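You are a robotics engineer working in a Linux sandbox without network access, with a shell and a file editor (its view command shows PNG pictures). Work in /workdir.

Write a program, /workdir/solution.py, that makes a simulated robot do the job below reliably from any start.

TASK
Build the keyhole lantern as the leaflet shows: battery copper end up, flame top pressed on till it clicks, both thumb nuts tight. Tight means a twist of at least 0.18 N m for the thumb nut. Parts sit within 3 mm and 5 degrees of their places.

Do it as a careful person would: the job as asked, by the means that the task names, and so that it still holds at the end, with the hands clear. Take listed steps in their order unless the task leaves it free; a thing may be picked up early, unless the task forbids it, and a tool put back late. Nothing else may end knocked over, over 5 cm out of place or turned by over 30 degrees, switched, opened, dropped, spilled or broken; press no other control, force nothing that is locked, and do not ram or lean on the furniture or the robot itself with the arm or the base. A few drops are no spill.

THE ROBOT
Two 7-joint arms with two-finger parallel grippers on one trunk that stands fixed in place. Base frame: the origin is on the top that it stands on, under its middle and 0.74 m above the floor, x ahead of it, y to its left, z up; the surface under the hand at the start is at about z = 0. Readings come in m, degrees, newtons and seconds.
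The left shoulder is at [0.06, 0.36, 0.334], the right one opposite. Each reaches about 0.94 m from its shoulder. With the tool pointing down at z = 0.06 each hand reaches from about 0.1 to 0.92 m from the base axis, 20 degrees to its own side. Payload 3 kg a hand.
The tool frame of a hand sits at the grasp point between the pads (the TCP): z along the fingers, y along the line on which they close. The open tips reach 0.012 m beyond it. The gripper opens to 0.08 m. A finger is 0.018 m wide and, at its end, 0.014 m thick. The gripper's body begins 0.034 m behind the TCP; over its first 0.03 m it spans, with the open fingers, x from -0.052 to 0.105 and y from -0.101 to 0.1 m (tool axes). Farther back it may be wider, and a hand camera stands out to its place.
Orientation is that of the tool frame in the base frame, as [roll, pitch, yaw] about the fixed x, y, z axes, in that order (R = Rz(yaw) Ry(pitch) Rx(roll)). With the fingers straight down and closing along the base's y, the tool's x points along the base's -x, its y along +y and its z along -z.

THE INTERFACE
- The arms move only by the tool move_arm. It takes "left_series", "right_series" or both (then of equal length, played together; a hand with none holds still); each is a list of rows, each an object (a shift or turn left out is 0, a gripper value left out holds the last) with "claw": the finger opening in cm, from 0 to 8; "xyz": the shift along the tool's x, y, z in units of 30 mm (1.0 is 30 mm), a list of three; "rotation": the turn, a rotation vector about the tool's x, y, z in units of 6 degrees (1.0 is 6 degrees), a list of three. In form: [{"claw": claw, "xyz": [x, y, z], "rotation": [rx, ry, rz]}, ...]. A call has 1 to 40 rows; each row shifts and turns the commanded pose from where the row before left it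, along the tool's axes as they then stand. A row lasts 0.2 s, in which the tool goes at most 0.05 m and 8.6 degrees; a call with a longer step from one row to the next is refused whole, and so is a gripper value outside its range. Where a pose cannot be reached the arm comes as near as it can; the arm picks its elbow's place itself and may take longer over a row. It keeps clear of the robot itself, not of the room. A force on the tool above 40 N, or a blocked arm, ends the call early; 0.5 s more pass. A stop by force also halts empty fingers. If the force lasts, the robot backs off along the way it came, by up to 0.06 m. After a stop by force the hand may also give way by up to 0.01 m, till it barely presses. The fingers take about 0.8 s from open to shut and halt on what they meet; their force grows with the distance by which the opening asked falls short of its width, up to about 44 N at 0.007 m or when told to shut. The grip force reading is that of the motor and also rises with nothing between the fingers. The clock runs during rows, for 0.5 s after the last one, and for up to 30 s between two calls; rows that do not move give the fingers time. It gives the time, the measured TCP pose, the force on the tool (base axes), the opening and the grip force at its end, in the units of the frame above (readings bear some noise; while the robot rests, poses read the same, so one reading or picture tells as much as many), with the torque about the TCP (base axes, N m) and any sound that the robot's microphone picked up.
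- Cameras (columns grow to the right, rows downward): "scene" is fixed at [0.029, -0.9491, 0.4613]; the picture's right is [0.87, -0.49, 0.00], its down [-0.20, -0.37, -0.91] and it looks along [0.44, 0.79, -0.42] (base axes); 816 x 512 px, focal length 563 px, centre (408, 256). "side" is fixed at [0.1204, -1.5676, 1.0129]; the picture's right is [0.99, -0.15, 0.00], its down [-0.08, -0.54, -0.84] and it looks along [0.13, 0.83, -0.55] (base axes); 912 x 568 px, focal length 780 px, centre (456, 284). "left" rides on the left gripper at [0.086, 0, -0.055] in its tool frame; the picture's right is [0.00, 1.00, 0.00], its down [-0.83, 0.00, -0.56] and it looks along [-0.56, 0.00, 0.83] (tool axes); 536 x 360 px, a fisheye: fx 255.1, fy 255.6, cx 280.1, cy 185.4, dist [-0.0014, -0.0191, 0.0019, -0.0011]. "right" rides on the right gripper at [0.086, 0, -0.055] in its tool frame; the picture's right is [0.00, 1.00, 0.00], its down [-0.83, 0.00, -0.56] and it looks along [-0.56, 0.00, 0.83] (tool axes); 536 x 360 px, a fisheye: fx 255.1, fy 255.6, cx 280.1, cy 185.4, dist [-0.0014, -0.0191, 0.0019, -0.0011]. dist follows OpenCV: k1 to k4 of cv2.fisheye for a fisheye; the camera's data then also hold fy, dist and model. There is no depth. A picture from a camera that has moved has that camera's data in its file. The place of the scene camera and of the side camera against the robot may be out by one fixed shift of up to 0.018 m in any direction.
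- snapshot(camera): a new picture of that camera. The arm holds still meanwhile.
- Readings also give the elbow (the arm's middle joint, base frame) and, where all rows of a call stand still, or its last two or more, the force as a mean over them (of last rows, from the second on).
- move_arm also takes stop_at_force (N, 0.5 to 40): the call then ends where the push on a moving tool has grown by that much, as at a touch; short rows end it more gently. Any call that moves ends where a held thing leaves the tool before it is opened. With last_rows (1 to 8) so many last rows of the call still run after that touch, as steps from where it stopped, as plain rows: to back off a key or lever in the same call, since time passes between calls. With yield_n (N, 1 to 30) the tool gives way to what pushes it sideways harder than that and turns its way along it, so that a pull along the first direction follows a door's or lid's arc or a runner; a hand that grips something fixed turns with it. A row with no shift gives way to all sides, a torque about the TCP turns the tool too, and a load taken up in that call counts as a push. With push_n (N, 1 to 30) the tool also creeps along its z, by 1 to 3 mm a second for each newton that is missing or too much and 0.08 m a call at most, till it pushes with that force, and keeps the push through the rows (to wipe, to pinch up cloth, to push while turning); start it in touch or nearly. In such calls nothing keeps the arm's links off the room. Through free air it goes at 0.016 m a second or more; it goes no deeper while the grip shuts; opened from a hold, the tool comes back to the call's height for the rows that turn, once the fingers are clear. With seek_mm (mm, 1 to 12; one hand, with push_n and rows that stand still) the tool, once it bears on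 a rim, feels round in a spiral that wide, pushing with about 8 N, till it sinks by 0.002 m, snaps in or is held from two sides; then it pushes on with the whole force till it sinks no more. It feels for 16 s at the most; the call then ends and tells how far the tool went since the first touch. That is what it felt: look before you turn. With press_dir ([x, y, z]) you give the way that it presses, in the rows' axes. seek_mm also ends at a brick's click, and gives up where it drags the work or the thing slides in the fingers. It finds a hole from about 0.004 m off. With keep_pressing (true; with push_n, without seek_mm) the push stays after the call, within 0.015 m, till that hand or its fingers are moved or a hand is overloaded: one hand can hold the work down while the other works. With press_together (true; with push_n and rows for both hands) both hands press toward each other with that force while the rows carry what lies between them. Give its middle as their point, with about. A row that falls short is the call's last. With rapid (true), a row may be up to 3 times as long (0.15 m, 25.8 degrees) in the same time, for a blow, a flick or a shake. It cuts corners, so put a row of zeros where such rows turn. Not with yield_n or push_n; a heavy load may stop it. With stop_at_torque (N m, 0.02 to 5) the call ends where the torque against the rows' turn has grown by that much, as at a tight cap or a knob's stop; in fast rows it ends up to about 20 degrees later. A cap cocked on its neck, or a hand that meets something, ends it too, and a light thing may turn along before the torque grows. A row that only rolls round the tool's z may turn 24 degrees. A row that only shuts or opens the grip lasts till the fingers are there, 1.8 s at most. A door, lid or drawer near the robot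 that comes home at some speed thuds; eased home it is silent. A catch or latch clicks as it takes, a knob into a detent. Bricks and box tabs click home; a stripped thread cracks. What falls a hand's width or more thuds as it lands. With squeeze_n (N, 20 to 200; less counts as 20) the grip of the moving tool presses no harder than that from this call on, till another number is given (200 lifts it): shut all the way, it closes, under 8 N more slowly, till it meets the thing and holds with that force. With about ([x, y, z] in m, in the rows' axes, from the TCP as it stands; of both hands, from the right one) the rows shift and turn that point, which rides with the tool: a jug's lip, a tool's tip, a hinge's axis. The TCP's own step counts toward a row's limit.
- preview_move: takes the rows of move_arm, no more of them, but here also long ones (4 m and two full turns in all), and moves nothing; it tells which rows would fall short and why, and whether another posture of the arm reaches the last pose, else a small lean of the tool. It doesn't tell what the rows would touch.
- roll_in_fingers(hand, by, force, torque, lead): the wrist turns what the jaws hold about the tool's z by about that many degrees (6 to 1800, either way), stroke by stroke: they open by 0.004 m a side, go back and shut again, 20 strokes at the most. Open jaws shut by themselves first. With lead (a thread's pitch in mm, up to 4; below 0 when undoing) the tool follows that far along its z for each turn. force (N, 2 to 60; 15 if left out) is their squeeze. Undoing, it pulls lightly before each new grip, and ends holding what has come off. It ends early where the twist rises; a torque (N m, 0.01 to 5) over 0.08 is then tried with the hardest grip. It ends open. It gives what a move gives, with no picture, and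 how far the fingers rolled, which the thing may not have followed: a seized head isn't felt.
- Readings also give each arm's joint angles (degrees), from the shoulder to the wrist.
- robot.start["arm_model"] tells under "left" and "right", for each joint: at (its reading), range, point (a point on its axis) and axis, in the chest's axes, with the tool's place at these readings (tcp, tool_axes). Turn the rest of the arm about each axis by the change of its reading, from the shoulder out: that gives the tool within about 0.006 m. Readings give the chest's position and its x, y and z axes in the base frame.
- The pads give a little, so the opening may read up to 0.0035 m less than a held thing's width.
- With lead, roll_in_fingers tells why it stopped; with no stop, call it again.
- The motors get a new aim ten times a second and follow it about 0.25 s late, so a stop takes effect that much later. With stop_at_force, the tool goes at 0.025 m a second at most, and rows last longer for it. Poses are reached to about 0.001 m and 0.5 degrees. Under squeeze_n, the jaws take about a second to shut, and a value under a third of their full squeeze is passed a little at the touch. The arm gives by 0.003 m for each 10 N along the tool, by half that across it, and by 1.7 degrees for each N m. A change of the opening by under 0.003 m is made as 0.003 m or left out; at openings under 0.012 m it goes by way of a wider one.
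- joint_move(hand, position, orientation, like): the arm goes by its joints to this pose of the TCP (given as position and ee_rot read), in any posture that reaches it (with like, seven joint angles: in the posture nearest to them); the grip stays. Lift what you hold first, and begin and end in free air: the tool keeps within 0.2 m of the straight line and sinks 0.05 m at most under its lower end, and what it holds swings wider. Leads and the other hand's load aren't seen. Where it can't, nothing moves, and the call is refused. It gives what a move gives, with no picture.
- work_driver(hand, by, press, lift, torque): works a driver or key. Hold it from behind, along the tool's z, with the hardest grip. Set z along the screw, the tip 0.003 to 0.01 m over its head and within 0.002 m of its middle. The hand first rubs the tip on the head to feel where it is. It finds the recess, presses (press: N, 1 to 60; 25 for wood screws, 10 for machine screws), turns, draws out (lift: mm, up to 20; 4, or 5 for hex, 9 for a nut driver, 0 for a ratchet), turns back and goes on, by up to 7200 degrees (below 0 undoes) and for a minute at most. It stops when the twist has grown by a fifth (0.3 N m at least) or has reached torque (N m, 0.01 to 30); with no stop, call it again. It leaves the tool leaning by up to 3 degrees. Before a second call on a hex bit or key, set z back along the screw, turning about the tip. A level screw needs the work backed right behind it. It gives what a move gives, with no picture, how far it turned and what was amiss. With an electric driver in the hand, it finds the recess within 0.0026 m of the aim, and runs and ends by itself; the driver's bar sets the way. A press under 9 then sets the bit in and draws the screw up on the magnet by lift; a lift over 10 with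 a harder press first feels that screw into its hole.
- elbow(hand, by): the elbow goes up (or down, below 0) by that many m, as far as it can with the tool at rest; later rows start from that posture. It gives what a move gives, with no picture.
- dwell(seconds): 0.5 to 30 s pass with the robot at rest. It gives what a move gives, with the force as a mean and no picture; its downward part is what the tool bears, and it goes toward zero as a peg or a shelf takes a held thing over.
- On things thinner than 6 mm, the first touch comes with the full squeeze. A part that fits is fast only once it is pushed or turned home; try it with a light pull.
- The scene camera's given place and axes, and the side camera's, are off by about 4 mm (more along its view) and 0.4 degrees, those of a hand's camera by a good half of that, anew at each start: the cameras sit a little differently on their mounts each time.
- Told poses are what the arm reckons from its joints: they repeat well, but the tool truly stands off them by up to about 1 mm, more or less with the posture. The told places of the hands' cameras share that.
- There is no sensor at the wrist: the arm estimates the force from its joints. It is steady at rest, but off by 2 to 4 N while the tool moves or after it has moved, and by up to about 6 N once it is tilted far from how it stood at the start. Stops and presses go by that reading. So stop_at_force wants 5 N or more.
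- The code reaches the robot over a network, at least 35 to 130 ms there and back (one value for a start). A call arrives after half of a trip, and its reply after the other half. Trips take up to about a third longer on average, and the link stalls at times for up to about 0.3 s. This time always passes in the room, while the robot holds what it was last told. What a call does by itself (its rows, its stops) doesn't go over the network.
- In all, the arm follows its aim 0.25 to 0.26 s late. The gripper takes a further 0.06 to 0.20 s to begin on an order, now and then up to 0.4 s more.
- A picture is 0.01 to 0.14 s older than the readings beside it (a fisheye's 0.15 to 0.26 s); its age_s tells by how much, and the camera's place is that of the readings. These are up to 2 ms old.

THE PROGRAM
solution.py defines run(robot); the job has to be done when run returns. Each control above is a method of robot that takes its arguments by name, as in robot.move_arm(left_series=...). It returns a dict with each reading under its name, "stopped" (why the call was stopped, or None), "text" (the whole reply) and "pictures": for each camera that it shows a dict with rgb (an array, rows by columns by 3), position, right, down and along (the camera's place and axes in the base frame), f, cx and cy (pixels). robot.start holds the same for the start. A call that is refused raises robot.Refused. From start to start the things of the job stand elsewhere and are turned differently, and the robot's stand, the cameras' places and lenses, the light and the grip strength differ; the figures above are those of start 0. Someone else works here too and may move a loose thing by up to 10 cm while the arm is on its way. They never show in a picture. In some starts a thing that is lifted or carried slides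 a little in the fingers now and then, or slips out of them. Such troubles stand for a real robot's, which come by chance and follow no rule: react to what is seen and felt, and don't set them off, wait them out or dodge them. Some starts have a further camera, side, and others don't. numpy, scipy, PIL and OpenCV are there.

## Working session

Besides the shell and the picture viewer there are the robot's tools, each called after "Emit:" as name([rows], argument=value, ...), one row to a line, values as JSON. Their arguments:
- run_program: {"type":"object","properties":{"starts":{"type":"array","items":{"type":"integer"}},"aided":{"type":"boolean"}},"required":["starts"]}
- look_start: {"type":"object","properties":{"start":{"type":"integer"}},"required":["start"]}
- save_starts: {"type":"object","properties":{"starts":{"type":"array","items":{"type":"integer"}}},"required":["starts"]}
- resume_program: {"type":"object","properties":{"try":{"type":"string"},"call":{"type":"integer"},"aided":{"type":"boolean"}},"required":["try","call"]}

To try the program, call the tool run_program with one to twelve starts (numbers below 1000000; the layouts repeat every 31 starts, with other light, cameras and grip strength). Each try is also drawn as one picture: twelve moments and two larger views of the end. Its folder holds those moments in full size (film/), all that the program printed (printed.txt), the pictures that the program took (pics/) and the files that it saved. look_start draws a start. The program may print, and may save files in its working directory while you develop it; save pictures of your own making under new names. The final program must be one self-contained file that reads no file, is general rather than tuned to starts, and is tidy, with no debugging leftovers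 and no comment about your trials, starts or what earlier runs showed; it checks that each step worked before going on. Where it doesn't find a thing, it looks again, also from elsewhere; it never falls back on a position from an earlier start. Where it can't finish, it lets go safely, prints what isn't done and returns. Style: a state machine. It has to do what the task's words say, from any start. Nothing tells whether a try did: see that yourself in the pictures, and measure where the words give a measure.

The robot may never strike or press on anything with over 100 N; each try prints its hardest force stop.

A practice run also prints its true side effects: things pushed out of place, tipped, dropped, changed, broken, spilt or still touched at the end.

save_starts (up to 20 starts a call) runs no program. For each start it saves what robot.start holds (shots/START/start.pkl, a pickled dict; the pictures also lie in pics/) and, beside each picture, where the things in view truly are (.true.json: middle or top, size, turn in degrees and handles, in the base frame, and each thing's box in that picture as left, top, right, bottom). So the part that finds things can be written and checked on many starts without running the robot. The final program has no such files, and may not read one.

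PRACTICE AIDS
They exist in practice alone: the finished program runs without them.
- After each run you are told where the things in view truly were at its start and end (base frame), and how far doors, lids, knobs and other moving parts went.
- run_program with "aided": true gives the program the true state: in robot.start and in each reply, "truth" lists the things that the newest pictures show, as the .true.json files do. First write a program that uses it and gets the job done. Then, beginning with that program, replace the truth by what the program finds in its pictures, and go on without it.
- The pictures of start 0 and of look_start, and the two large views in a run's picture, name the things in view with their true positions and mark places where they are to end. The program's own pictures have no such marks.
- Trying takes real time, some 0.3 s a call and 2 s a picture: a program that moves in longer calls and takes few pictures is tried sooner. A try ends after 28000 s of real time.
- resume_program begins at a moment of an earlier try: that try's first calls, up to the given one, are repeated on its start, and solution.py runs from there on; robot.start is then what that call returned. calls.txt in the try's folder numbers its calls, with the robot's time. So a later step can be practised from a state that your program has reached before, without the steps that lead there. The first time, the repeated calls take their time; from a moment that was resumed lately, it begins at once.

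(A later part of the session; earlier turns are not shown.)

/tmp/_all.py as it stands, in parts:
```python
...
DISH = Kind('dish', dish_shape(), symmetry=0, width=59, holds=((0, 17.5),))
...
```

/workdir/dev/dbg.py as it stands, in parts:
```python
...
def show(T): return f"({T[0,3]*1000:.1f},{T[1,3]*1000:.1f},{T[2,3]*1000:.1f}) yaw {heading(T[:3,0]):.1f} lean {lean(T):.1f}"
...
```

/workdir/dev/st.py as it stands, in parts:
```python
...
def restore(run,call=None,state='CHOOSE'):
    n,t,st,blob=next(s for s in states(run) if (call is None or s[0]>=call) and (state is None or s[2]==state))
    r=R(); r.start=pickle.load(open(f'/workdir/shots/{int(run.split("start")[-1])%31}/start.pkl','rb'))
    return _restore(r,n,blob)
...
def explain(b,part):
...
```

```bash
cd /workdir && cat src/25_kit.py src/35_search.py src/38_world.py
```

```text
@dataclass(frozen=True, eq=False)
class Kind:
    """A sort of thing, with the ways to hold it and the ways in which it may lie (millimetres)."""
    name: str
    shape: Shape
    symmetry: int = 1                   # like looks in one turn about its upright; 0 if round
    count: int = 1
    width: float = 0.0                  # between the pads
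    holds: tuple = ()                   # grasp points, as (x, z)
    facings: tuple = (0,)               # headings of the hand on it, apart from its symmetry
    rolls: tuple = (0,)                 # sideways leans of the hand, which the part follows as the fingers close
    fallen: tuple = ()                  # turns that lay it down
    stands: bool = True                 # whether it can be stood on the bench

    @staticmethod
    def hold(x, z, facing=0, pitch=0):
        """The tool's pose at a grasp point, in the thing's frame."""
        return shift(x * MM, 0, z * MM) @ hand_down(facing, pitch)

    @property
    def plain_grip(self):
        return inverse(self.hold(*self.holds[0]))

    def twins(self, where):
        """The poses in which it looks and fits as in the given one."""
        return [where @ turn('z', yaw) for yaw in np.arange(0, 360, 360 / (self.symmetry or 48))]


ON_SIDE, ON_HEAD = turn('y', 90), turn('x', 180)
BENCH = Kind('bench', bench_shape())
BASE = Kind('base', base_shape(), symmetry=2)
RACK = Kind('rack', rack_shape(), symmetry=2)
TRAY = Kind('tray', tray_shape(), symmetry=2)
BLOCK = Kind('block', block_shape(), symmetry=4)
DISH = Kind('dish', dish_shape(), symmetry=0, width=59, holds=((0, 17.5),))
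BODY = Kind('candle body', body_shape(), symmetry=0, width=36, holds=((0, 32), (0, 38)), fallen=(ON_SIDE,))
BATTERY = Kind('battery', battery_shape(), symmetry=0, width=14, holds=((0, 46), (0, 52), (0, 36)), fallen=(ON_SIDE,))
FLAME = Kind('flame top', flame_shape(), symmetry=0, width=36, holds=((0, 16),), fallen=(ON_SIDE,))
TUBE = Kind('amber tube', tube_shape(), symmetry=0, width=51, holds=((0, 84), (0, 92)), fallen=(ON_SIDE,))
POST = Kind('post', post_shape(), count=4, width=24, holds=((0, 130), (0, 141)), facings=(0, 90, 180, 270), stands=False,
            fallen=tuple(ON_SIDE @ turn('z', yaw) for yaw in (0, 90, 180, 270)))
PANEL = Kind('panel', panel_shape(), symmetry=2, count=4, width=8, holds=((0, 116),), stands=False)
ROOF = Kind('roof', roof_shape(), symmetry=2, width=44, holds=((0, 26.5),), facings=(90,))
HANDLE = Kind('handle', handle_shape(), symmetry=2, width=22, holds=((0, 48), (0, 53)), rolls=(0, -7, 7, -14, 14))
NUT = Kind('thumb nut', nut_shape(), symmetry=0, count=2, width=26, holds=((0, 15),),
           fallen=(ON_SIDE, ON_HEAD, turn('y', 54)))

LOOSE_KINDS = (ROOF, TRAY, HANDLE, TUBE, POST, PANEL, DISH, BLOCK, BODY, FLAME, NUT, BATTERY)
RACK_SLOTS = ([(POST, shift(x * MM, y * MM, 12 * MM)) for x in (-24, -84) for y in (-40, 40)]
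              + [(PANEL, shift(55 * MM, y * MM, 8 * MM)) for y in (-63, -21, 21, 63)])


@dataclass(frozen=True, eq=False)
class Step:
    """One line of the leaflet: a part and its seat on the base (millimetres)."""
    name: str
    kind: Kind
    place: tuple
    depth: float                # how far it slides, from where it has to fit down to its seat
    yaw: float = 0.0
    guides: tuple = ()          # the steps whose parts take it
    hover: float = 22.0         # the height over that fit from which it is lined up
    aside: float = 0.0          # how far back it is held for a look at the seat that it would hide
    floor: float = 0.0          # how low the fingertips may go; the part slides the rest of the way
    slack: float = 2.0          # how far above its seat it may stop and yet be in
    twist: float = 0.0          # how far the hand can turn to either side to screw it down

    @property
    def seat(self):
        return shift(*np.multiply(self.place, MM)) @ turn('z', self.yaw)

    def short(self, tool):
        """How far the hand has to stay above the pose that would seat the part."""
        return max(self.floor * MM - tip_height(tool), 0.0)


def leaflet_steps():
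    dish = Step('dish', DISH, (0, 0, 18), 4)
    body = Step('candle body', BODY, (0, 0, 22), 6, guides=(dish,))
    battery = Step('battery', BATTERY, (0, 0, 26), 38, guides=(body,), floor=66, slack=12)
    flame = Step('flame top', FLAME, (0, 0, 64), 13, guides=(body,), slack=6)
    tube = Step('amber tube', TUBE, (0, 0, 28), 5, guides=(dish,), hover=85)
    corners = [(-1, -1), (1, -1), (1, 1), (-1, 1)]
    posts = [Step(f'post {n + 1}', POST, (i * SOCKET, j * SOCKET, DECK - 14), 14, 90 * n, slack=6)
             for n, (i, j) in enumerate(corners)]
    panels = [Step(f'panel {n + 1}', PANEL, (*np.add(first.place, second.place)[:2] / 2, DECK), 130, 90 * n,
                   guides=(first, second), hover=18, floor=157 if n % 2 else 129, slack=15)
              for n, (first, second) in enumerate(zip(posts, posts[1:] + posts[:1]))]
    roof = Step('roof', ROOF, (0, 0, 152), ROD_TOP - 152, aside=75, slack=6)
    handle = Step('handle', HANDLE, (0, 0, 164), ROD_TOP - 164)
    nuts = [Step(f'thumb nut {n + 1}', NUT, (side * ROD_X, 0, 172), ROD_TOP - 172, 90 - 90 * side, floor=178, slack=1.3, twist=50)
            for n, side in enumerate(SIDES)]
    return [dish, body, battery, flame, tube, *posts, *panels, roof, handle, *nuts]


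# ---------------------------------------------------------------- finding things anywhere on the bench

class Overhead:
    """The views laid over level planes, where an edge or a colour adds up only at its true height."""

    CELL, STEP, DIRECTIONS = 2.5 * MM, 4 * MM, 12

    def __init__(self, views):
        self.views = views
        self.xs, self.ys = np.arange(-32, 288) * self.CELL, np.arange(-288, 288) * self.CELL
        self.edges = {}

    def blend(self, level, measure):
        """The mean over the views of a measure of their pixels at one height; views from straight above count most."""
        coarse = [axis.reshape(-1, 4).mean(axis=1) for axis in (self.xs, self.ys)]
        points = np.stack(np.meshgrid(*coarse, indexing='ij'), axis=-1)
        points = np.dstack([points, np.full(points.shape[:2], level * self.STEP)])
        total, weights = 0, 1e-3
        for view in self.views:
            weight = view.sees(points, []) * np.maximum(unit(view.pose[:3, 3] - points)[..., 2], 0) ** 4
            weight, pixels = (cv2.resize(array.astype(np.float32), None, fx=4, fy=4) for array in (weight, view.project(points)))
            total, weights = total + weight * measure(view, pixels), weights + weight
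        return total / weights

    @staticmethod
    def doubled_slopes(view, pixels):
        """Each cell's edge as a complex number: twice the angle across it, and its plainness up to 1."""
        flat = view.sample(view.smooth, pixels)
        along_x, along_y = (cv2.Scharr(flat, -1, dy, 1 - dy, scale=1 / 32) for dy in (0, 1))
        doubled = np.square(along_x + 1j * along_y).sum(axis=2)
        return doubled / (np.abs(doubled) + (2 * view.grain + 0.03 * flat[..., 0]) ** 2)

    def response(self, level, cue):
        """How well each cell shows a colour, given by name, or an edge, given by the number of its direction."""
        if isinstance(cue, str):
            return self.blend(level, lambda view, pixels: likeness(view.tints(pixels), cue))
        if level not in self.edges:
            self.edges[level] = self.blend(level, self.doubled_slopes)
        along = -np.exp(-2j * np.pi * cue / self.DIRECTIONS)
        return cv2.dilate(np.maximum((self.edges[level] * along).real, 0).astype(np.float32), np.ones((2, 2), np.uint8))

    @staticmethod
    def top_view(thing):
        """A few of the level edges, and of the coloured points, that show from straight above."""
        eye = np.array([0.001, 0.002, 50.0])
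        outline = thing.shape.outline(transform(inverse(thing.pose), eye))
        points, tangents = transform(thing.pose, outline[:, :3]), outline[:, 3:] @ thing.pose[:3, :3].T
        shown = ~thing.hides(eye, points + UP * MM, 0.1 * MM) | ~thing.hides(eye, points + 4 * UP * MM, 0.1 * MM)
        shown &= (np.abs(tangents[:, 2]) < 0.8) & (points[:, 2] < 0.16)
        edges = list(zip(points[shown], np.arctan2(tangents[shown, 1], tangents[shown, 0])))
        local, names = thing.shape.paint
        points = transform(thing.pose, local)
        shown = ~thing.hides(eye, points + UP * MM, 0.1 * MM)
        colours = list(zip(points[shown], names[shown].tolist()))
        return [[cues[i] for i in np.unique(np.linspace(0, len(cues), count, endpoint=False).astype(int))] if cues else []
                for cues, count in ((edges, 70), (colours, 25))]

    def places(self, thing, yaws, count, allowed):
        """The likeliest poses of a thing that rests as it does now, but shifted from the origin and turned."""
        edges, colours = self.top_view(thing)
        responses = {}

        def mean(cues, spin):
            total = np.zeros((len(self.xs), len(self.ys)), np.float32)
            for point, cue in cues:
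                if not isinstance(cue, str):
                    cue = round((cue + np.radians(heading(spin[:3, 0]))) / np.pi * self.DIRECTIONS) % self.DIRECTIONS
                key = round(point[2] / self.STEP), cue
                if key not in responses:
                    responses[key] = self.response(*key)
                offsets = np.round(transform(spin, point)[:2] / self.CELL).astype(int)
                here, there = (tuple(slice(max(n, 0), min(n, 0) or None) for n in sign * offsets) for sign in (-1, 1))
                total[here] += responses[key][there]
            return total / len(cues) if cues else 1.0

        best, best_yaw = np.zeros((2, len(self.xs), len(self.ys)), np.float32)
        for yaw in yaws:
            score = mean(edges, turn('z', yaw)) * mean(colours, turn('z', yaw))
            best_yaw[score > best] = yaw
            best = np.maximum(best, score)
        peaks = np.argwhere((best == ndimage.maximum_filter(best, 9)) & (best > 0.02))
        peaks = sorted(peaks, key=lambda peak: -best[tuple(peak)])
        poses = (shift(self.xs[row], self.ys[column]) @ turn('z', best_yaw[row, column]) @ thing.pose for row, column in peaks)
        return list(itertools.islice(filter(allowed, poses), count))


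# ---------------------------------------------------------------- what stands where

RESTING = spread((5, 5, 0.3), (0.05, 0.05, 3))
LEANING = spread((2, 2, 1), (1.5, 1.5, 2))
SNUG = 2.5 * MM     # how near its seat a part has to be seen
LEAFLET = Shape(box((-2, 60), 425, (0, 306)))


def resting(thing, freedom=RESTING):
    """The thing's pose as an unknown that is free along the bench's axes, however the thing lies."""
    return Unknown(thing, 'pose', freedom, pose(rotation=thing.pose[:3, :3].T))


def leanings(where):
    return [where @ turn(axis, angle) for axis in 'xy' for angle in (-6, -4, -2, 2, 4, 6)]


def merit(thing, views, scene):
    """How well the views bear the thing out: from about 0.4 up it is there, under 0.3 it is not."""
    return edge_support(thing, views, scene) * np.clip(colour_support(thing, views, scene) / 0.65, 0.5, 1.0)


class World:
    """What the robot believes to stand on the bench."""

    SURE, PLAIN, CERTAIN = 0.4, 0.55, 0.68

    def __init__(self):
        self.stand = Thing(stand_shape(), np.eye(4))
        self.bench = self.base = None
        self.loose = []
        self.built = {}
        self.tried = set()      # the steps whose parts have been brought to their seats

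    @property
    def lantern(self):
        return [self.base, *self.built.values()] if self.base else []

    @property
    def things(self):
        return [self.stand, *self.lantern, *self.loose]

    @property
    def walls(self):
        """The wall and the leaflet; until they are seen, the nearest that they could be."""
        poses = [self.bench.pose] if self.bench else [turn('z', yaw) @ shift(0.48) for yaw in (-16, 16)]
        return [Thing(shape, where @ tilt) for where in poses
                for shape, tilt in ((BENCH.shape, np.eye(4)), (LEAFLET, turn('y', 29)))]

    def missing(self, kind):
        return kind.count - sum(thing.kind is kind for thing in self.things)

    def on_bench(self, where, margin=0.0):
        x, y, _ = transform(inverse(self.bench.pose), where[:3, 3])
        return -0.62 + margin < x < 0.19 - margin and abs(y) < 0.64 - margin

    def is_free(self, thing):
        """Whether it takes up no room that is known to be taken."""
        cores = transform(thing.pose, thing.shape.core)
        return all(np.mean(other.gap(cores) < (-4 * MM if other is self.base else 0)) < 0.25 for other in self.things[1:])

    def candidates(self, kind, stances, overhead):
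        """The likeliest places on the bench for a thing of the kind, in any of the stances."""
        for stance in stances:
            points = transform(stance, kind.shape.skin)
            model = Thing(kind.shape, shift(*-points[:, :2].mean(axis=0), -points[:, 2].min()) @ stance)
            period = 360 if lean(stance) > 1 else 360 / kind.symmetry if kind.symmetry else 1
            yaws = np.arange(0, period, min(12.0, 0.5 / np.ptp(points[:, :2], axis=0).max()))
            yield from overhead.places(model, yaws, 4, lambda where: self.on_bench(where) and self.is_free(replace(model, pose=where)))

    def best_of(self, kind, poses, views, freedom=RESTING):
        """The thing that the views bear out best, fitted from each of the poses, and its merit."""
        found = []
        for where in poses:
            thing = Thing(kind.shape, where, kind)
            fit([thing], views, self.things, [resting(thing, freedom)], (4, 3, 2))
            if self.is_free(thing):
                found.append((thing, merit(thing, views, self.things)))
        return max(found, key=lambda pair: pair[1], default=(None, 0.0))

    def refit(self, thing, views):
        """Fits a loose thing where it was seen before, upright or else leaning, and gives its merit."""
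        self.loose.remove(thing)
        before = thing.pose
        fit([thing], views, self.things, [resting(thing, spread((3, 3, 0.7), (0.05, 0.05, 2)))], (8, 4, 2))
        score = merit(thing, views, self.things)
        if score < self.PLAIN:
            leaning, better = self.best_of(thing.kind, leanings(before), views, LEANING)
            dbg('   leaning', round(score, 2), round(better, 2), leaning and show(leaning.pose))
            if better > max(score + 0.15, self.SURE):
                thing.pose, score = leaning.pose, better
        self.loose.append(thing)
        return score

    def search(self, kind, overhead, step):
        """Looks for one more thing of the kind: in the rack, at the step's seat, standing on the bench, or else fallen."""
        slots = [rack.pose @ slot for rack in self.loose if rack.kind is RACK for owner, slot in RACK_SLOTS if owner is kind]
        slots = [where for slot in slots if self.is_free(Thing(kind.shape, slot)) for where in (slot, *leanings(slot))]
        if step in self.tried and step.kind is kind:
            slots += [raised(self.seat(step), up * MM) for up in np.arange(0, step.depth + 4, 3)]
        best, bar = None, self.SURE
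        for poses in (slots, *(self.candidates(kind, stances, overhead) for stances in ([np.eye(4)] * kind.stands, kind.fallen))):
            thing, score = self.best_of(kind, poses, overhead.views)
            dbg('search', kind.name, round(score, 2), thing and show(thing.pose))
            if score > bar:
                best, bar = thing, score
            if score > self.CERTAIN:
                break
        return best

    def find_fixtures(self, overhead):
        """Finds the bench by its leaflet, and the base on it; they also show how the cameras are mounted."""
        views = overhead.views
        poses = overhead.places(Thing(BENCH.shape, np.eye(4)), np.arange(-30, 30, 0.75), 3, lambda where: where[0, 3] > 0.3)
        benches = [Thing(BENCH.shape, where, BENCH) for where in poses]
        for bench in benches:
            fit([bench], views, [], [resting(bench)], (8, 4, 2))
        self.bench = max(benches, key=lambda bench: edge_support(bench, views, []), default=None)
        if self.bench:
            self.base, _ = self.best_of(BASE, self.candidates(BASE, [np.eye(4)], overhead), views)
        if self.base:
            self.adjust(views)
            dbg('fixtures', show(self.bench.pose), edge_support(self.bench, views, []), show(self.base.pose), merit(self.base, views, []))
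        if not self.base or min(edge_support(self.bench, views, []), merit(self.base, views, [])) < 0.3:
            self.bench = self.base = None

    def find_rack(self, overhead):
        """Finds the rack along with the posts and panels in it, which hide much of it."""
        def stocked(where):
            rack = Thing(RACK.shape, where, RACK)
            parts = [Thing(kind.shape, where @ slot, kind) for kind, slot in RACK_SLOTS if self.missing(kind)]
            fit([rack], views, self.things + parts, [resting(rack)], (4, 3, 2))
            for part in parts:
                part.pose = rack.pose @ inverse(where) @ part.pose
            scores = [merit(thing, views, self.things + [rack, *parts]) for thing in (rack, *parts)]
            dbg('rack', show(rack.pose), np.round(scores, 2))
            return sorted(zip(scores, (rack, *parts)), key=lambda pair: -pair[0])

        views = overhead.views
        poses = [twin for where in itertools.islice(self.candidates(RACK, [np.eye(4)], overhead), 2) for twin in RACK.twins(where)]
        for score, thing in max(map(stocked, poses), key=lambda pairs: sum(score for score, _ in pairs), default=[]):
            if score > 0.25 and self.missing(thing.kind):
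                self.loose.append(thing)

    def adjust(self, views):
        """Fits the things and the cameras' mounts to all the views at once."""
        things = [self.bench, *self.things[1:]]
        free = [self.bench, *self.loose] if self.built else things
        unknowns = [Unknown(camera, 'mount', MOUNTING) for camera in {view.camera for view in views}]
        unknowns += [resting(thing, spread((3, 3, 0.1), (0.03, 0.03, 2))) for thing in free]
        fit(things, views, self.things, unknowns, (3, 2, 2), fingers=True)

    def take_stock(self, views, step):
        """Keeps the things that the views bear out, and looks for the others."""
        overhead = Overhead(views)
        if not self.base:
            self.find_fixtures(overhead)
        if not self.base:
            return
        merits = {thing: self.refit(thing, views) for thing in list(self.loose)}
        dbg('merits', [(thing.kind.name, round(score, 2)) for thing, score in merits.items()])
        self.loose = [thing for thing in self.loose if merits[thing] > self.PLAIN]
        if self.missing(RACK):
            self.find_rack(overhead)
        for kind in LOOSE_KINDS:
            while self.missing(kind) and (thing := self.search(kind, overhead, step)):
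                self.loose.append(thing)
        for thing, score in merits.items():
            if score > 0.25 and self.missing(thing.kind) and self.is_free(thing):
                self.loose.append(thing)
        self.adjust(views)

    def sits(self, part, step):
        """Whether the part is where the step wants it."""
        seats = step.kind.twins(self.seat(step))
        return part.kind is step.kind and distance(part.pose, seats[0]) < SNUG and any(
            lean(part.pose) < 3 and angle_between(part.pose, seat) < 8 for seat in seats)

    def seat(self, step):
        """Where the step's part belongs, following the parts that take it as they truly stand."""
        seat = self.base.pose @ step.seat
        if not step.guides:
            return seat
        points = np.array([[transform(where, [0, 0, (step.place[2] + step.depth - guide.place[2]) * MM])
                            for where in (self.base.pose @ guide.seat, self.built[guide].pose)] for guide in step.guides])
        meant, found = points[:, 0], points[:, 1]
        skew = wrap(heading(found[-1] - found[0]) - heading(meant[-1] - meant[0]))
        return shift(*(found - meant).mean(axis=0)[:2]) @ seat @ turn('z', skew)
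```

```bash
cd /workdir && cat src/40_arms.py src/20_shapes.py; cat dev/st.py dev/t_plan2.py
```

```text
# ---------------------------------------------------------------- the arms

class Trouble(Exception):
    """A step did not work out; the message says how."""


class Refusal(Trouble):
    """The robot would not make a move, and has not stirred."""


class Chain:
    """The kinematics of one arm, for many postures at once (joint angles in degrees)."""

    def __init__(self, model, chest):
        self.rest = np.array(model['at'], float)
        self.limits = np.array(model['range'], float)
        self.points = transform(chest, model['point'])
        self.axes = unit(np.array(model['axis'], float)) @ chest[:3, :3].T
        self.tool = chest @ pose(model['tcp'], Rotation.from_matrix(np.array(model['tool_axes']).T).as_matrix())
        self.screws = np.zeros((7, 1, 4, 4))
        self.screws[:, 0, :3, :3] = np.cross(np.eye(3), self.axes[:, None])
        self.screws[:, 0, :3, 3] = np.cross(self.points, self.axes)
        self.shoulder = self.points[0]
        shoulder, _, upper, elbow, _, wrist, _ = self.points
        fore = self.axes[4] * np.sign(self.axes[4] @ (wrist - elbow))
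        inward = -np.sign(shoulder[1]) * self.axes[5]
        knuckle = self.tool[:3, 3] - 0.207 * self.tool[:3, 2]
        balls = ([(1, shoulder + s * self.axes[1], 0.06) for s in (-0.065, 0, 0.065)]
                 + [(2, shoulder + s * (upper - shoulder), 0.06) for s in (0.25, 0.5, 0.75, 0.95)]
                 + [(3, elbow + s * self.axes[3], 0.06) for s in (-0.055, 0.055)]
                 + [(5, wrist - back * fore + out * inward, radius) for back, out, radius in (
                     (0.36, 0, 0.06), (0.3, 0, 0.06), (0.24, 0.01, 0.06), (0.18, 0.05, 0.05), (0.12, 0.075, 0.042),
                     (0.06, 0.085, 0.042), (0, 0.08, 0.055), (0, 0.04, 0.055))]
                 + [(6, wrist, 0.054), (6, (wrist + knuckle) / 2, 0.052), (6, knuckle, 0.05)]
                 + [(7, transform(self.tool, place), 0.055) for place in (
                     (0, 0, -0.01), (0, -0.065, -0.09), (0, 0.065, -0.09), (0.07, 0, -0.075))])
        self.ball_links, self.ball_centres, self.ball_radii = (np.array(column) for column in zip(*balls))

    def links(self, joints):
        """How each link has moved from the rest posture; the first is the fixed foot."""
        angles = np.radians(np.atleast_2d(joints) - self.rest).T[..., None, None]
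        steps = np.eye(4) + np.sin(angles) * self.screws + (1 - np.cos(angles)) * (self.screws @ self.screws)
        return np.stack(list(itertools.accumulate(steps, np.matmul, initial=0 * steps[0] + np.eye(4))), axis=1)

    def tools(self, joints):
        return self.links(joints)[:, 7] @ self.tool

    def balls(self, joints):
        links = self.links(joints)[:, self.ball_links]
        return np.einsum('nbij,bj->nbi', links[..., :3, :3], self.ball_centres) + links[..., :3, 3]

    def slack(self, joints):
        """Degrees left to the nearest joint limit; the elbow's count threefold, as it works close to its end."""
        room = np.minimum(joints - self.limits[:, 0], self.limits[:, 1] - joints)
        return (room * [1, 1, 1, 3, 1, 1, 1]).min(axis=-1)

    def solve(self, targets, seeds, rounds=18, settle=0.0):
        """Postures near the seeds that reach the targets, and whether each does; settle eases the wrist and elbow."""
        joints = np.array(np.broadcast_to(seeds, (len(targets), 7)), float)
        low, high = self.limits.T
        for left in reversed(range(rounds)):
            links = self.links(joints)
            tools = links[:, 7] @ self.tool
            miss = np.hstack([(targets[:, :3, 3] - tools[:, :3, 3]) * 4, Rotation.from_matrix(
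                targets[:, :3, :3] @ tools[:, :3, :3].transpose(0, 2, 1)).as_rotvec()])
            axes = (links[:, :7, :3, :3] @ self.axes[..., None])[..., 0]
            points = (links[:, :7, :3, :3] @ self.points[..., None])[..., 0] + links[:, :7, :3, 3]
            jacobian = np.concatenate([np.cross(axes, tools[:, None, :3, 3] - points) * 4, axes], axis=2)
            wish = np.radians(np.maximum(low + 12 - joints, 0) - np.maximum(joints - high + 12, 0)) * 0.6
            wish -= settle * np.radians(joints) * [0, 0, 1, 0, 1, 0, 0]
            wish *= left > 2
            rest = miss - np.einsum('nk,nki->ni', wish, jacobian)
            gram = jacobian.transpose(0, 2, 1) @ jacobian + 0.002 * np.eye(6)
            step = wish + (jacobian @ np.linalg.solve(gram, rest[..., None]))[..., 0]
            step /= np.maximum(1, np.abs(step).max(axis=1, keepdims=True) / 0.4)
            joints = np.clip(joints + np.degrees(step), low, high)
        return joints, np.linalg.norm(miss, axis=1) < 0.006

    def postures(self, targets):
        """The easiest posture for each target, elbow up and facing it, and whether it reaches."""
        seeds = np.tile([0.0, 0.0, 0.0, 125.0, 0.0, 55.0, 0.0], (len(targets), 1))
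        wrists = targets[:, :3, 3] - 0.2 * targets[:, :3, 2] - self.shoulder
        seeds[:, 0] = np.degrees(np.arctan2(wrists[:, 1], wrists[:, 0])) * np.sign(self.axes[0, 2])
        links = self.links(seeds)[:, 7]
        left = targets[:, :3, :3] @ (links @ self.tool)[:, :3, :3].transpose(0, 2, 1)
        quaternions = Rotation.from_matrix(left).as_quat()
        roll = 2 * np.arctan2((quaternions[:, :3] * (links[:, :3, :3] @ self.axes[6])).sum(axis=1), quaternions[:, 3])
        middle = self.limits[6].mean()
        seeds[:, 6] = np.clip(middle + wrap(np.degrees(roll) - middle), *self.limits[6])
        return self.solve(targets, seeds, settle=0.3)


def glide(start, end, step=0.03, swing=7.0):
    """Poses on the straight way from start to end, no farther apart than the step and the swing."""
    spin = rotation_vector(inverse(start) @ end)
    count = int(np.ceil(max(distance(start, end) / step, np.degrees(np.linalg.norm(spin)) / swing, 1)))
    return [shift(*share * (end - start)[:3, 3]) @ nudged(start, np.concatenate([np.zeros(3), share * spin]))
            for share in np.arange(1, count + 1) / count]


class Link:
    """The line to the robot, and its latest readings."""

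    def __init__(self, robot):
        self.robot = robot
        self.readings = robot.start
        self.sounds = ''

    def call(self, control, **arguments):
        try:
            reply = getattr(self.robot, control)(**arguments)
        except self.robot.Refused as refusal:
            raise Refusal(f'{control} was refused: {refusal}') from None
        self.readings = {**self.readings, **reply}
        self.sounds += str(reply.get('heard') or '')
        return reply


class Arm:
    """One arm with its hand and camera. Its aim is the pose last commanded, which the rows build on."""

    def __init__(self, link, side):
        self.link, self.side = link, side
        start = link.readings
        chest = pose(start['chest position'], np.array(start['chest axes'], float).T)
        self.chain = Chain(start['arm_model'][side], chest)
        self.camera = Camera()
        self.aim = self.tool
        self.outward = np.sign(self.chain.shoulder[1])
        self.berth = shift(0.15, 0.78 * self.outward, 0.38) @ hand_down(30 * self.outward)
        self.berth_posture = self.chain.postures(self.berth[None])[0][0]
        self.barred = []
        self.lens_places = []

    def is_barred(self, tool):
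        """Whether the pose is much like one that the arm has failed to get to."""
        return any(distance(tool, other) < 0.02 and angle_between(tool, other) < 14 for other in self.barred)

    def reading(self, name):
        return np.array(self.link.readings[f'{self.side}_{name}'], float)

    @property
    def tool(self):
        return pose(self.reading('position'), Rotation.from_euler('xyz', self.reading('ee_rot'), degrees=True).as_matrix())

    @property
    def joints(self):
        return self.reading('joint angles')

    @property
    def opening(self):
        return float(self.reading('width'))

    def rows(self, poses):
        twists = [twist_between(before, after) for before, after in zip([self.aim, *poses], poses)]
        return [{'xyz': (twist[:3] / 0.03).tolist(), 'rotation': (np.degrees(twist[3:]) / 6).tolist()} for twist in twists]

    def play(self, poses, opening=None, **options):
        """Runs through the poses and returns the last reply; a stop ends the run."""
        for first in range(0, len(poses), 40):
            batch = poses[first:first + 40]
            rows = self.rows(batch)
            if opening is not None:
                rows[0]['claw'] = opening * 100
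            reply = self.link.call('move_arm', **{f'{self.side}_series': rows}, **options)
            self.aim = batch[-1]
            if reply['stopped'] or distance(self.aim, self.tool) > 4 * MM or angle_between(self.aim, self.tool) > 2:
                self.aim = self.tool
                break
        return reply

    def way(self, targets):
        return [between for pair in zip([self.aim, *targets], targets) for between in glide(*pair)]

    def move(self, *targets, **options):
        """Goes straight from pose to pose, and must not be stopped."""
        if stopped := self.play(self.way(targets), **options)['stopped']:
            raise Trouble(stopped)

    def feel(self, target, force=10, pace=5 * MM):
        """Feels its way straight to the target, and tells whether it met something."""
        reply = self.play(glide(self.aim, target, pace), stop_at_force=force)
        if 'leant' in reply['text']:
            self.barred.append(target)
            raise Trouble(f'the {self.side} arm touched something')
        return bool(reply['stopped'])

    def can_play(self, targets):
        """Whether the robot says that it can go straight from pose to pose."""
        poses = self.way(targets)
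        sparse = poses[::-1][::int(np.ceil(len(poses) / 40))][::-1]
        return 'fall short' not in self.link.call('preview_move', **{f'{self.side}_series': self.rows(sparse)})['text']

    def swing(self, target, like):
        """Goes to the pose by the joints, in the posture nearest to the given one."""
        reply = self.link.call('joint_move', hand=self.side, position=target[:3, 3].tolist(), like=like.tolist(),
                               orientation=Rotation.from_matrix(target[:3, :3]).as_euler('xyz', degrees=True).tolist())
        self.aim = target if distance(target, self.tool) < 4 * MM else self.tool
        if reply['stopped']:
            raise Trouble(reply['stopped'])

    def grip(self, opening, **options):
        return self.play([self.aim], opening, **options)

    def roll(self, degrees, opening, **options):
        """Sets the fingers, and then turns the hand about them."""
        angles = np.linspace(0, degrees, 2 + int(abs(degrees) / 21))
        if stopped := self.play([self.aim @ turn('z', angle) for angle in angles], opening, **options)['stopped']:
            raise Trouble(stopped)

    def wrench(self, degrees, torque, pitch):
        """Turns what lies between the fingers, and tells whether it stood fast against the torque."""
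        reply = self.link.call('roll_in_fingers', hand=self.side, by=degrees, force=20, torque=torque, lead=pitch)
        self.aim = self.tool
        return 'torque asked' in (reply['stopped'] or '')

    def look(self):
        self.link.call('dwell', seconds=0.5)
        picture = self.link.call('snapshot', camera=self.side)['pictures'][self.side]
        self.lens_places.append(inverse(self.tool) @ told_pose(picture))
        return View(picture, self.camera, told_pose(picture) @ inverse(mean_pose(self.lens_places)), self.opening)


# ---------------------------------------------------------------- the hand and the kit

OPEN = 0.08
LENS_CIRCLE = 1.04
FINGER_SOLIDS = 8
SIDES = (-1, 1)


@cache
def jaws_shape(opening):
    """The fingers and the palm, which are all that a hand's camera sees of its own hand."""
    inner = opening / MM / 2
    sections = ((18, 0, 14.5, (-7, 12)), (20, 4, 18, (-11.5, -7)), (20, 5, 21, (-16, -11.5)), (21, 8, 26.5, (-34, -16)))
    fingers = [box(width, (side * (inner + near), side * (inner + far)), z)
               for side in (-1, 1) for width, near, far, z in sections]
    shape = Shape(*fingers, box(48, 204, (-62, -34)))
    lines = ((9, (1, 9.25), (14.1, 9.25)), (9, (9.2, -3), (9.2, 8)), (9, (14.1, -3), (14.1, 8)),
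             (10.5, (13.7, -6), (25.05, -22.7)), (10.5, (25.05, -23), (25.05, -29)))
    for side, (x, *ends) in itertools.product(SIDES, lines):
        shape.path([(x, side * (inner + y), z) for y, z in ends])
    return shape


@cache
def hand_shape(opening):
    camera = [box((28, 78), 14, (-102, -66)), box((74, 113), 32, (-86, -57)), box((86, 105), 32, (-57, -49))]
    return Shape(*jaws_shape(opening).solids, *camera, box(62, 204, (-122, -62)), box((-53, -28), 32, (-84, -46)),
                 drum(92, (-290, -105)), box(56, 184, (-158, -112)))


def tip_height(tool):
    return transform(tool, [(side * 9 * MM, 0, 12 * MM) for side in SIDES])[:, 2].min()


DECK, ROD_X, ROD_TOP, SOCKET = 22.0, 78.0, 178.0, 47.0


def stand_shape():
    """The column between the arms, and the arms' feet."""
    column = [drum(100, (0, 46)), box(50, 50, (46, 90)), box((-90, 77), 52, (88, 115)), box((-30, 48), 32, (115, 170)),
              box((-75, 15), 32, (170, 260)), box((-135, -25), 32, (260, 400))]
    feet = [solid for y in (-360, 360) for solid in (
        drum(140, (0, 80), x=60, y=y), drum(122, (80, 300), x=60, y=y), box((-95, 50), (y - 95, y + 95), (0, 100)))]
    return Shape(*column, *feet)


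def bench_shape():
    """The wall and the bench top, about the middle of the leaflet's lower edge."""
    shape = Shape(box((194, 400), 3000, (-100, 1500)))
    shape.path([(0, -210.5, 1), (0, 210.5, 1), (147, 210.5, 266.5), (147, -210.5, 266.5)], closed=True)
    for side in SIDES:
        shape.path([(194, side * 280, 0), (194, side * 560, 0)]).path([(-250, side * 638, 0), (100, side * 638, 0)])
    return shape


def base_shape():
    rods = [drum(5.5, (DECK, ROD_TOP), x=side * ROD_X) for side in SIDES]
    cleats = [box((i * 62, i * 108), (j * 38, j * 83), (0, 10)) for i in SIDES for j in SIDES]
    shape = Shape(box(190, 140, (0, DECK), 'red wood'), *rods, *cleats).rectangle(190, 140, DECK).circle(60.5, DECK)
    for side in SIDES:
        shape.barrel(5.5, (DECK, 150), x=side * ROD_X).barrel(6, (162, ROD_TOP), x=side * ROD_X)
        shape.circle(6, ROD_TOP - 0.5, x=side * ROD_X)
        for end in SIDES:
            shape.rectangle(18.6, 18.6, DECK, side * SOCKET, end * SOCKET)
    return shape


def dish_shape():
    shape = Shape(drum(59, (0, 4), 'steel'), drum(59, (4, 9.9), 'steel', bore=37), drum(59, (9.9, 15), bore=53))
    for diameter, z in ((59, 0.5), (59, 15), (55, 15), (52.8, 9.9), (38.6, 9.9), (36.6, 4)):
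        shape.circle(diameter, z)
    return shape.barrel(59, (0, 15))


def body_shape():
    shape = Shape(drum(36, (0, 4), 'wax'), drum(36, (4, 41.6), 'wax', bore=15))
    return shape.circle(36.2, 0.5).circle(36.3, 41.6).circle(16.8, 41.6).barrel(36.2, (0, 42))


def battery_shape():
    shape = Shape(drum(14, (0, 33.5), 'black'), drum(14, (33.5, 48.6), 'copper'), drum(5, (48.6, 50.4)))
    return shape.circle(14, 0.3).circle(14, 33.6).circle(14, 48.6).circle(5.1, 50.4).barrel(14, (0, 49))


def flame_shape():
    shape = Shape(drum(36, (0, 14), 'wax', bore=15), drum(36, (14, 20), 'wax'), drum(5, (20, 34), 'amber'), drum(2, (34, 40)))
    shape.circle(36.2, 0.3).circle(15, 0).circle(36.3, 19.8).barrel(36.2, (0, 19))
    return shape.barrel((6.7, 10.8), (21.5, 25.6)).barrel((10.8, 8.5), (25.6, 32)).barrel((8.5, 2.7), (32, 39.5))


def tube_shape():
    shape = Shape(drum(51.2, (0, 97.7), 'amber', bore=45)).barrel(51.3, (0, 98))
    return shape.circle(51.3, 0.3).circle(45, 0).circle(51.3, 97.7).circle(45, 97.7)


def post_shape():
    """Its grooves face +x and +y, and a tenon takes up its lowest 14 mm."""
    face, wall, bottom, length = 11.8, 4.3, 6.9, (14, 144.2)
    section = [(-face, -face), (face, -face), (face, -wall), (bottom, -wall), (bottom, wall), (face, wall),
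               (face, face), (wall, face), (wall, bottom), (-wall, bottom), (-wall, face), (-face, face)]
    blocks = (((-face, bottom),) * 2, ((0, face), (-face, -wall)), ((-face, -wall), (0, face)), ((wall, face),) * 2)
    shape = Shape(*(box(x, y, length, 'dark wood') for x, y in blocks), box(18, 18, (0, 14)))
    for z in length:
        shape.path([(x, y, z) for x, y in section], closed=True)
    for x, y in section:
        if max(abs(x), abs(y)) == face:
            shape.path([(x, y, z) for z in length])
    return shape


def panel_shape():
    half = [(39.2, 2), (39.2, 128.1), (32.1, 128.1), (21.1, 118.1)]
    profile = half + [(-x, z) for x, z in reversed(half)]
    shape = Shape(box(78.4, 7.4, (0, 36), 'pale wood'), box(78.4, 7.4, (90, 118), 'pale wood'), box(78.4, 7.4, (36, 90)),
                  *(box((side * 32, side * 39.2), 7.4, (118, 128)) for side in SIDES))
    for side in SIDES:
        shape.path([(x, side * 3.7, z) for x, z in profile], closed=True)
    for x, z in profile:
        shape.path([(x, -3.7, z), (x, 0, z), (x, 3.7, z)])
    return shape


def roof_shape():
    shape = Shape(box(189.8, 139.2, (0, 12.4), 'red wood'), box(44, 44, (12, 26)), box(38, 38, (26, 29)))
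    shape.rectangle(189.8, 139.2, 0).rectangle(189.8, 139.2, 12.4).rectangle(44, 44, 12.4).rectangle(44, 44, 26)
    return shape.circle(7, 12.4, x=-ROD_X).circle(7, 12.4, x=ROD_X)


def handle_shape():
    foot, toe = 7.5, 91.4
    shape = Shape(box(80, 22, (42, 52.3), 'tan wood'), box(74, 16, (52, 54))).rectangle(80.4, 21.8, 52.3)
    for side in SIDES:
        shape.solids += [box((side * 30.3, side * toe), 22, (0, foot), 'tan wood'), box((side * 30.3, side * 40), 22, (foot, 42))]
        shape.circle(7.6, foot, x=side * 78.4).path([(-30, side * 11, 42), (30, side * 11, 42)])
        for z in (0, foot):
            shape.path([(side * 40, -11, z), (side * toe, -11, z), (side * toe, 11, z), (side * 40, 11, z)])
        for z in (foot, 41.7):
            shape.path([(side * 40, -11, z), (side * 40, 11, z)])
        for x, y in itertools.product((side * 30.3, side * 40), (-11, 11)):
            shape.path([(x, y, foot), (x, y, 42)])
    return shape


def nut_shape():
    shape = Shape(drum(15.3, (0, 7), bore=6), drum(25.5, (7, 16.3), 'brass', bore=6)).barrel(25.85, (7, 16)).barrel(15.5, (0, 7))
    return shape.circle(23.8, 17.1).circle(6.1, 17.1).circle(25.6, 7).circle(15.5, 0).circle(7, 0)


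def rack_shape():
    return Shape(box(220, 160, (0, 25.6), 'grey wood')).rectangle(220, 160, 25.6).rectangle(220, 160, 0)


def tray_shape():
    shape = Shape(box(160, 104, (0, 3), 'red'))
    for side in SIDES:
        shape.solids += [box(177, (side * 54, side * 60.5), (3, 30)), box((side * 82, side * 88.5), 121, (3, 30))]
        shape.path([(-70, side * 60.5, 30), (70, side * 60.5, 30)]).path([(side * 88.5, -45, 30), (side * 88.5, 45, 30)])
    return shape


def block_shape():
    return Shape(box(40, 40, (0, 20), 'grey wood')).rectangle(40, 40, 20).rectangle(40, 40, 0).circle(14.5, 20)
"""Restores a Builder from a run's states.pkl, offline."""
exec(open('/workdir/dev/looks.py').read())
_keep=dbg
exec(open('/workdir/dev/dbg.py').read())
dbg=_keep
class R: pass
def states(run):
    f=open(f'{run}/states.pkl','rb'); out=[]
    try:
        while True: out.append(pickle.load(f))
    except EOFError: return out
def restore(run,call=None,state='CHOOSE'):
    n,t,st,blob=next(s for s in states(run) if (call is None or s[0]>=call) and (state is None or s[2]==state))
    r=R(); r.start=pickle.load(open(f'/workdir/shots/{int(run.split("start")[-1])%31}/start.pkl','rb'))
    return _restore(r,n,blob)
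def gap_parts(self,joints,tools,points):
    links, balls, radii = self.chain.ball_links, self.chain.balls(joints), self.chain.ball_radii
    moving, trunk = (links >= 3) & (links < 7), links <= 2
    centres = np.concatenate([balls[:, moving], points @ tools[:, :3, :3].transpose(0, 2, 1) + tools[:, None, :3, 3]], axis=1)
    sizes = np.concatenate([radii[moving], np.zeros(len(points))])
    outer = np.concatenate([links[moving] == 6, np.ones(len(points), bool)])
    g=[(f.gap(centres.reshape(-1,3)).reshape(len(tools),-1)-sizes).min(1) for f in self.fixtures[:3]]
    others, other_radii = self.other_balls
    g.append(((np.linalg.norm(centres[:, :, None] - others, axis=-1) - other_radii).min(axis=-1)-sizes).min(1))
    own = np.linalg.norm(centres[:, outer, None] - balls[:, None, trunk], axis=-1) - radii[trunk]
    g.append((own.min(-1)-sizes[outer]).min(1))
    return np.array(g).T*1000
def explain(b,part):
  for room in b.planner.rooms(b.world):
    for awk,roll,options in grasps(part):
        tool,grip=options[0]; load_=transform(grip,part.kind.shape.hull); op=open_for(part.kind,6)
        visits=[Visit.to(o,load_,max(0.06,tool[2,3]+0.03)) for o,_ in options]
        joints,reached=room.chain.postures(np.array([v.gate for v in visits])); G=[];S=[]
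        for tools in np.array([v.stages for v in visits]).swapaxes(0,1):
            joints,there=room.chain.solve(tools,joints,rounds=7); reached&=there
            G.append(gap_parts(room,joints,tools,hand_shape(op).hull)); S.append(room.chain.slack(joints))
        A=np.array(G); G=np.min(G,0); S=np.min(S,0)
        H=np.array([room.hand_cost(v.tool,op) for v in visits])
        if (reached&(H<100)).any():
            i=np.argmax(np.where(reached&(H<100),np.minimum(G.min(1),2*S),-1e9)); print(room.arm.side,round(180-lean(tool)),G[i].round(),'stages',A[:,i].min(1).round(),'slack',S[i].round(),'hand',H[i].round(1),show(visits[i].tool))
exec(open('/workdir/dev/st.py').read())
VERBOSE[0]=False
for run in sys.argv[1:]:
    b=restore(run); W=b.world; out=[]; t0=time.time()
    for step in b.steps:
        for _ in range(6):
            p=b.planner.next_plan(step)
            if p is None: out.append(f'{step.name}: NONE'); part=[t for t in W.loose if t.kind is step.kind][0]; break
            part=p.part
            room=b.planner.rooms(W)[b.arms.index(p.arm)]
            try: room.route(p.arm.berth_posture,p.pick.posture,hand_shape(open_for(part.kind,6)).hull); ok=''
            except Refusal: ok=' NONE route'
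            out.append(f"{part.kind.name[:8]}{'*' if p.goal is not step else ''} {p.arm.side[0]}{180-lean(p.pick.tool):.0f} {p.pick.cost:.1f}/{p.cost:.1f}{ok}")
            if p.goal is step: break
            part.pose=p.seat
        part.pose=W.seat(step); W.loose.remove(part); W.built[step]=part
    print(run.split('start')[-1],round(time.time()-t0),' | '.join(out),flush=True)
```

```bash
cd /workdir && ls shots/12 shots/12/pics; cat > /tmp/e.py <<'E'
exec(open('/workdir/dev/st.py').read())
VERBOSE[0]=False
b=restore('runs/036_start12')
for t in b.world.loose: print(t.kind.name, show(t.pose))
explain(b,[t for t in b.world.loose if t.kind is DISH][0])
E
python3 /tmp/e.py
```

```text
shots/12:
pics
start.pkl

shots/12/pics:
000_left.json
000_left.png
000_left.true.json
000_right.json
000_right.png
000_right.true.json
000_scene.json
000_scene.png
000_scene.true.json
000_side.json
000_side.png
000_side.true.json
panel (371.7,259.4,8.0) yaw -93.1 lean 0.0
panel (329.8,261.8,8.0) yaw -93.2 lean 0.0
panel (413.6,257.0,8.0) yaw -93.0 lean 0.0
rack (395.5,313.1,-0.0) yaw -93.1 lean 0.0
post (357.1,339.2,12.0) yaw -92.9 lean 0.0
panel (455.6,254.7,7.9) yaw -93.0 lean 0.0
post (360.2,399.0,12.0) yaw -93.4 lean 0.0
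post (436.7,334.7,12.0) yaw -93.1 lean 0.0
post (440.1,394.8,12.0) yaw -94.0 lean 0.0
roof (416.7,-158.4,-0.4) yaw 96.6 lean 0.0
tray (227.3,296.9,0.1) yaw 92.0 lean 0.0
handle (443.2,87.6,-0.0) yaw 94.6 lean 0.0
amber tube (272.0,-154.1,0.2) yaw 0.0 lean 0.0
dish (12.5,-110.7,-0.0) yaw -0.0 lean 0.0
block (230.6,-267.0,0.2) yaw 2.4 lean 0.0
candle body (116.4,-105.6,0.2) yaw 0.0 lean 0.0
flame top (496.9,-304.4,-0.1) yaw 0.0 lean 0.0
thumb nut (267.9,-314.4,0.0) yaw -0.0 lean 0.0
thumb nut (73.3,-225.5,-0.1) yaw -0.0 lean 0.0
battery (128.1,-43.8,0.3) yaw 0.0 lean 0.0
left 0 [-59. -71.  81.  31. 269.] stages [-51. -71. -69.] slack 5.0 hand 0.3 (12.5,-110.7,17.5) yaw -120.0 lean 180.0
left 8 [-39. -48.  55.  10. 280.] stages [ -7. -48. -48.] slack 53.0 hand 0.3 (12.5,-110.7,18.6) yaw 150.0 lean 172.5
left 7 [-39. -48.  55.  10. 280.] stages [ -7. -48. -48.] slack 53.0 hand 0.3 (12.5,-110.7,18.6) yaw -30.0 lean 172.5
left 15 [-24. -18.  37.  14. 288.] stages [ 14. -22. -24.] slack 58.0 hand 0.3 (12.5,-110.7,19.4) yaw 157.5 lean 165.0
left 15 [-24. -18.  37.  14. 288.] stages [ 14. -22. -24.] slack 58.0 hand 0.5 (12.5,-110.7,19.4) yaw -22.5 lean 165.0
left 23 [ -3.  11.  27.  12. 299.] stages [12. -3. -1.] slack 65.0 hand 0.3 (12.5,-110.7,20.0) yaw 157.5 lean 157.5
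left 22 [ -3.  11.  27.  12. 299.] stages [12. -3. -1.] slack 65.0 hand 0.5 (12.5,-110.7,20.0) yaw -22.5 lean 157.5
left 30 [ -2.  17.  22.  -1. 311.] stages [-1.  0. -2.] slack 69.0 hand 0.3 (12.5,-110.7,20.4) yaw 157.5 lean 150.0
left 30 [ -2.  17.  22.  -1. 311.] stages [-1.  0. -2.] slack 62.0 hand 0.5 (12.5,-110.7,20.4) yaw -22.5 lean 150.0
left 38 [ -3.   9.  39.  17. 313.] stages [17. -3. -1.] slack 67.0 hand 1.9 (12.5,-110.7,20.5) yaw 165.0 lean 142.5
left 45 [  2.  28.  22.  -8. 329.] stages [-8.  6.  2.] slack 63.0 hand 5.7 (12.5,-110.7,20.3) yaw 157.5 lean 135.0
left 53 [-55. -55.  99. 180. 281.] stages [-16. -55. -55.] slack 37.0 hand 1.0 (12.5,-110.7,19.9) yaw -22.5 lean 127.5
right 15 [-12. -13.  71. 140. 111.] stages [-11.  -7. -13.] slack 6.0 hand 0.5 (12.5,-110.7,19.4) yaw -82.5 lean 165.0
right 15 [-15. -21.  43. 194. 101.] stages [-21. -10. -13.] slack 3.0 hand 0.3 (12.5,-110.7,19.4) yaw 142.5 lean 165.0
right 23 [-15. -23.  10. 235.  93.] stages [-16. -18. -23.] slack 0.0 hand 0.3 (12.5,-110.7,20.0) yaw 7.5 lean 157.5
right 22 [-11. -24.  98. 119. 128.] stages [-17. -24. -22.] slack 15.0 hand 2.9 (12.5,-110.7,20.0) yaw 60.0 lean 157.5
right 30 [ -2. -15.  -4. 237.  89.] stages [ 24. -15.  -5.] slack 1.0 hand 0.3 (12.5,-110.7,20.4) yaw 22.5 lean 150.0
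right 30 [-16. -26.  84. 210. 147.] stages [-26. -18. -24.] slack 6.0 hand 0.5 (12.5,-110.7,20.4) yaw 150.0 lean 150.0
right 38 [ -6.   2.  51. 228.  81.] stages [52. -6. -1.] slack 2.0 hand 23.0 (12.5,-110.7,20.5) yaw 172.5 lean 142.5
right 45 [  6.   7.  -1. 257.  85.] stages [53. -1.  8.] slack 6.0 hand 0.4 (12.5,-110.7,20.3) yaw 30.0 lean 135.0
right 53 [  3.  13.   8. 276.  90.] stages [58.  5.  3.] slack 12.0 hand 1.0 (12.5,-110.7,19.9) yaw 30.0 lean 127.5
```

```bash
cd /workdir && python3 -c "
from PIL import Image
a=Image.open('shots/12/pics/000_scene.png').convert('RGB'); b=Image.open('shots/12/pics/000_side.png').convert('RGB')
o=Image.new('RGB',(a.width+b.width,max(a.height,b.height))); o.paste(a,(0,0)); o.paste(b,(a.width,0)); o.save('/tmp/o.png')
"; ls runs/036_start12/pics | head -30
```

```text
000_left.json
000_left.png
000_right.json
000_right.png
000_scene.json
000_scene.png
000_side.json
000_side.png
010_left.json
010_left.png
013_left.json
013_left.png
019_left.json
019_left.png
023_left.json
023_left.png
026_left.json
026_left.png
034_right.json
034_right.png
037_right.json
037_right.png
043_right.json
043_right.png
047_right.json
047_right.png
050_right.json
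050_right.png
059_left.json
059_left.png
```

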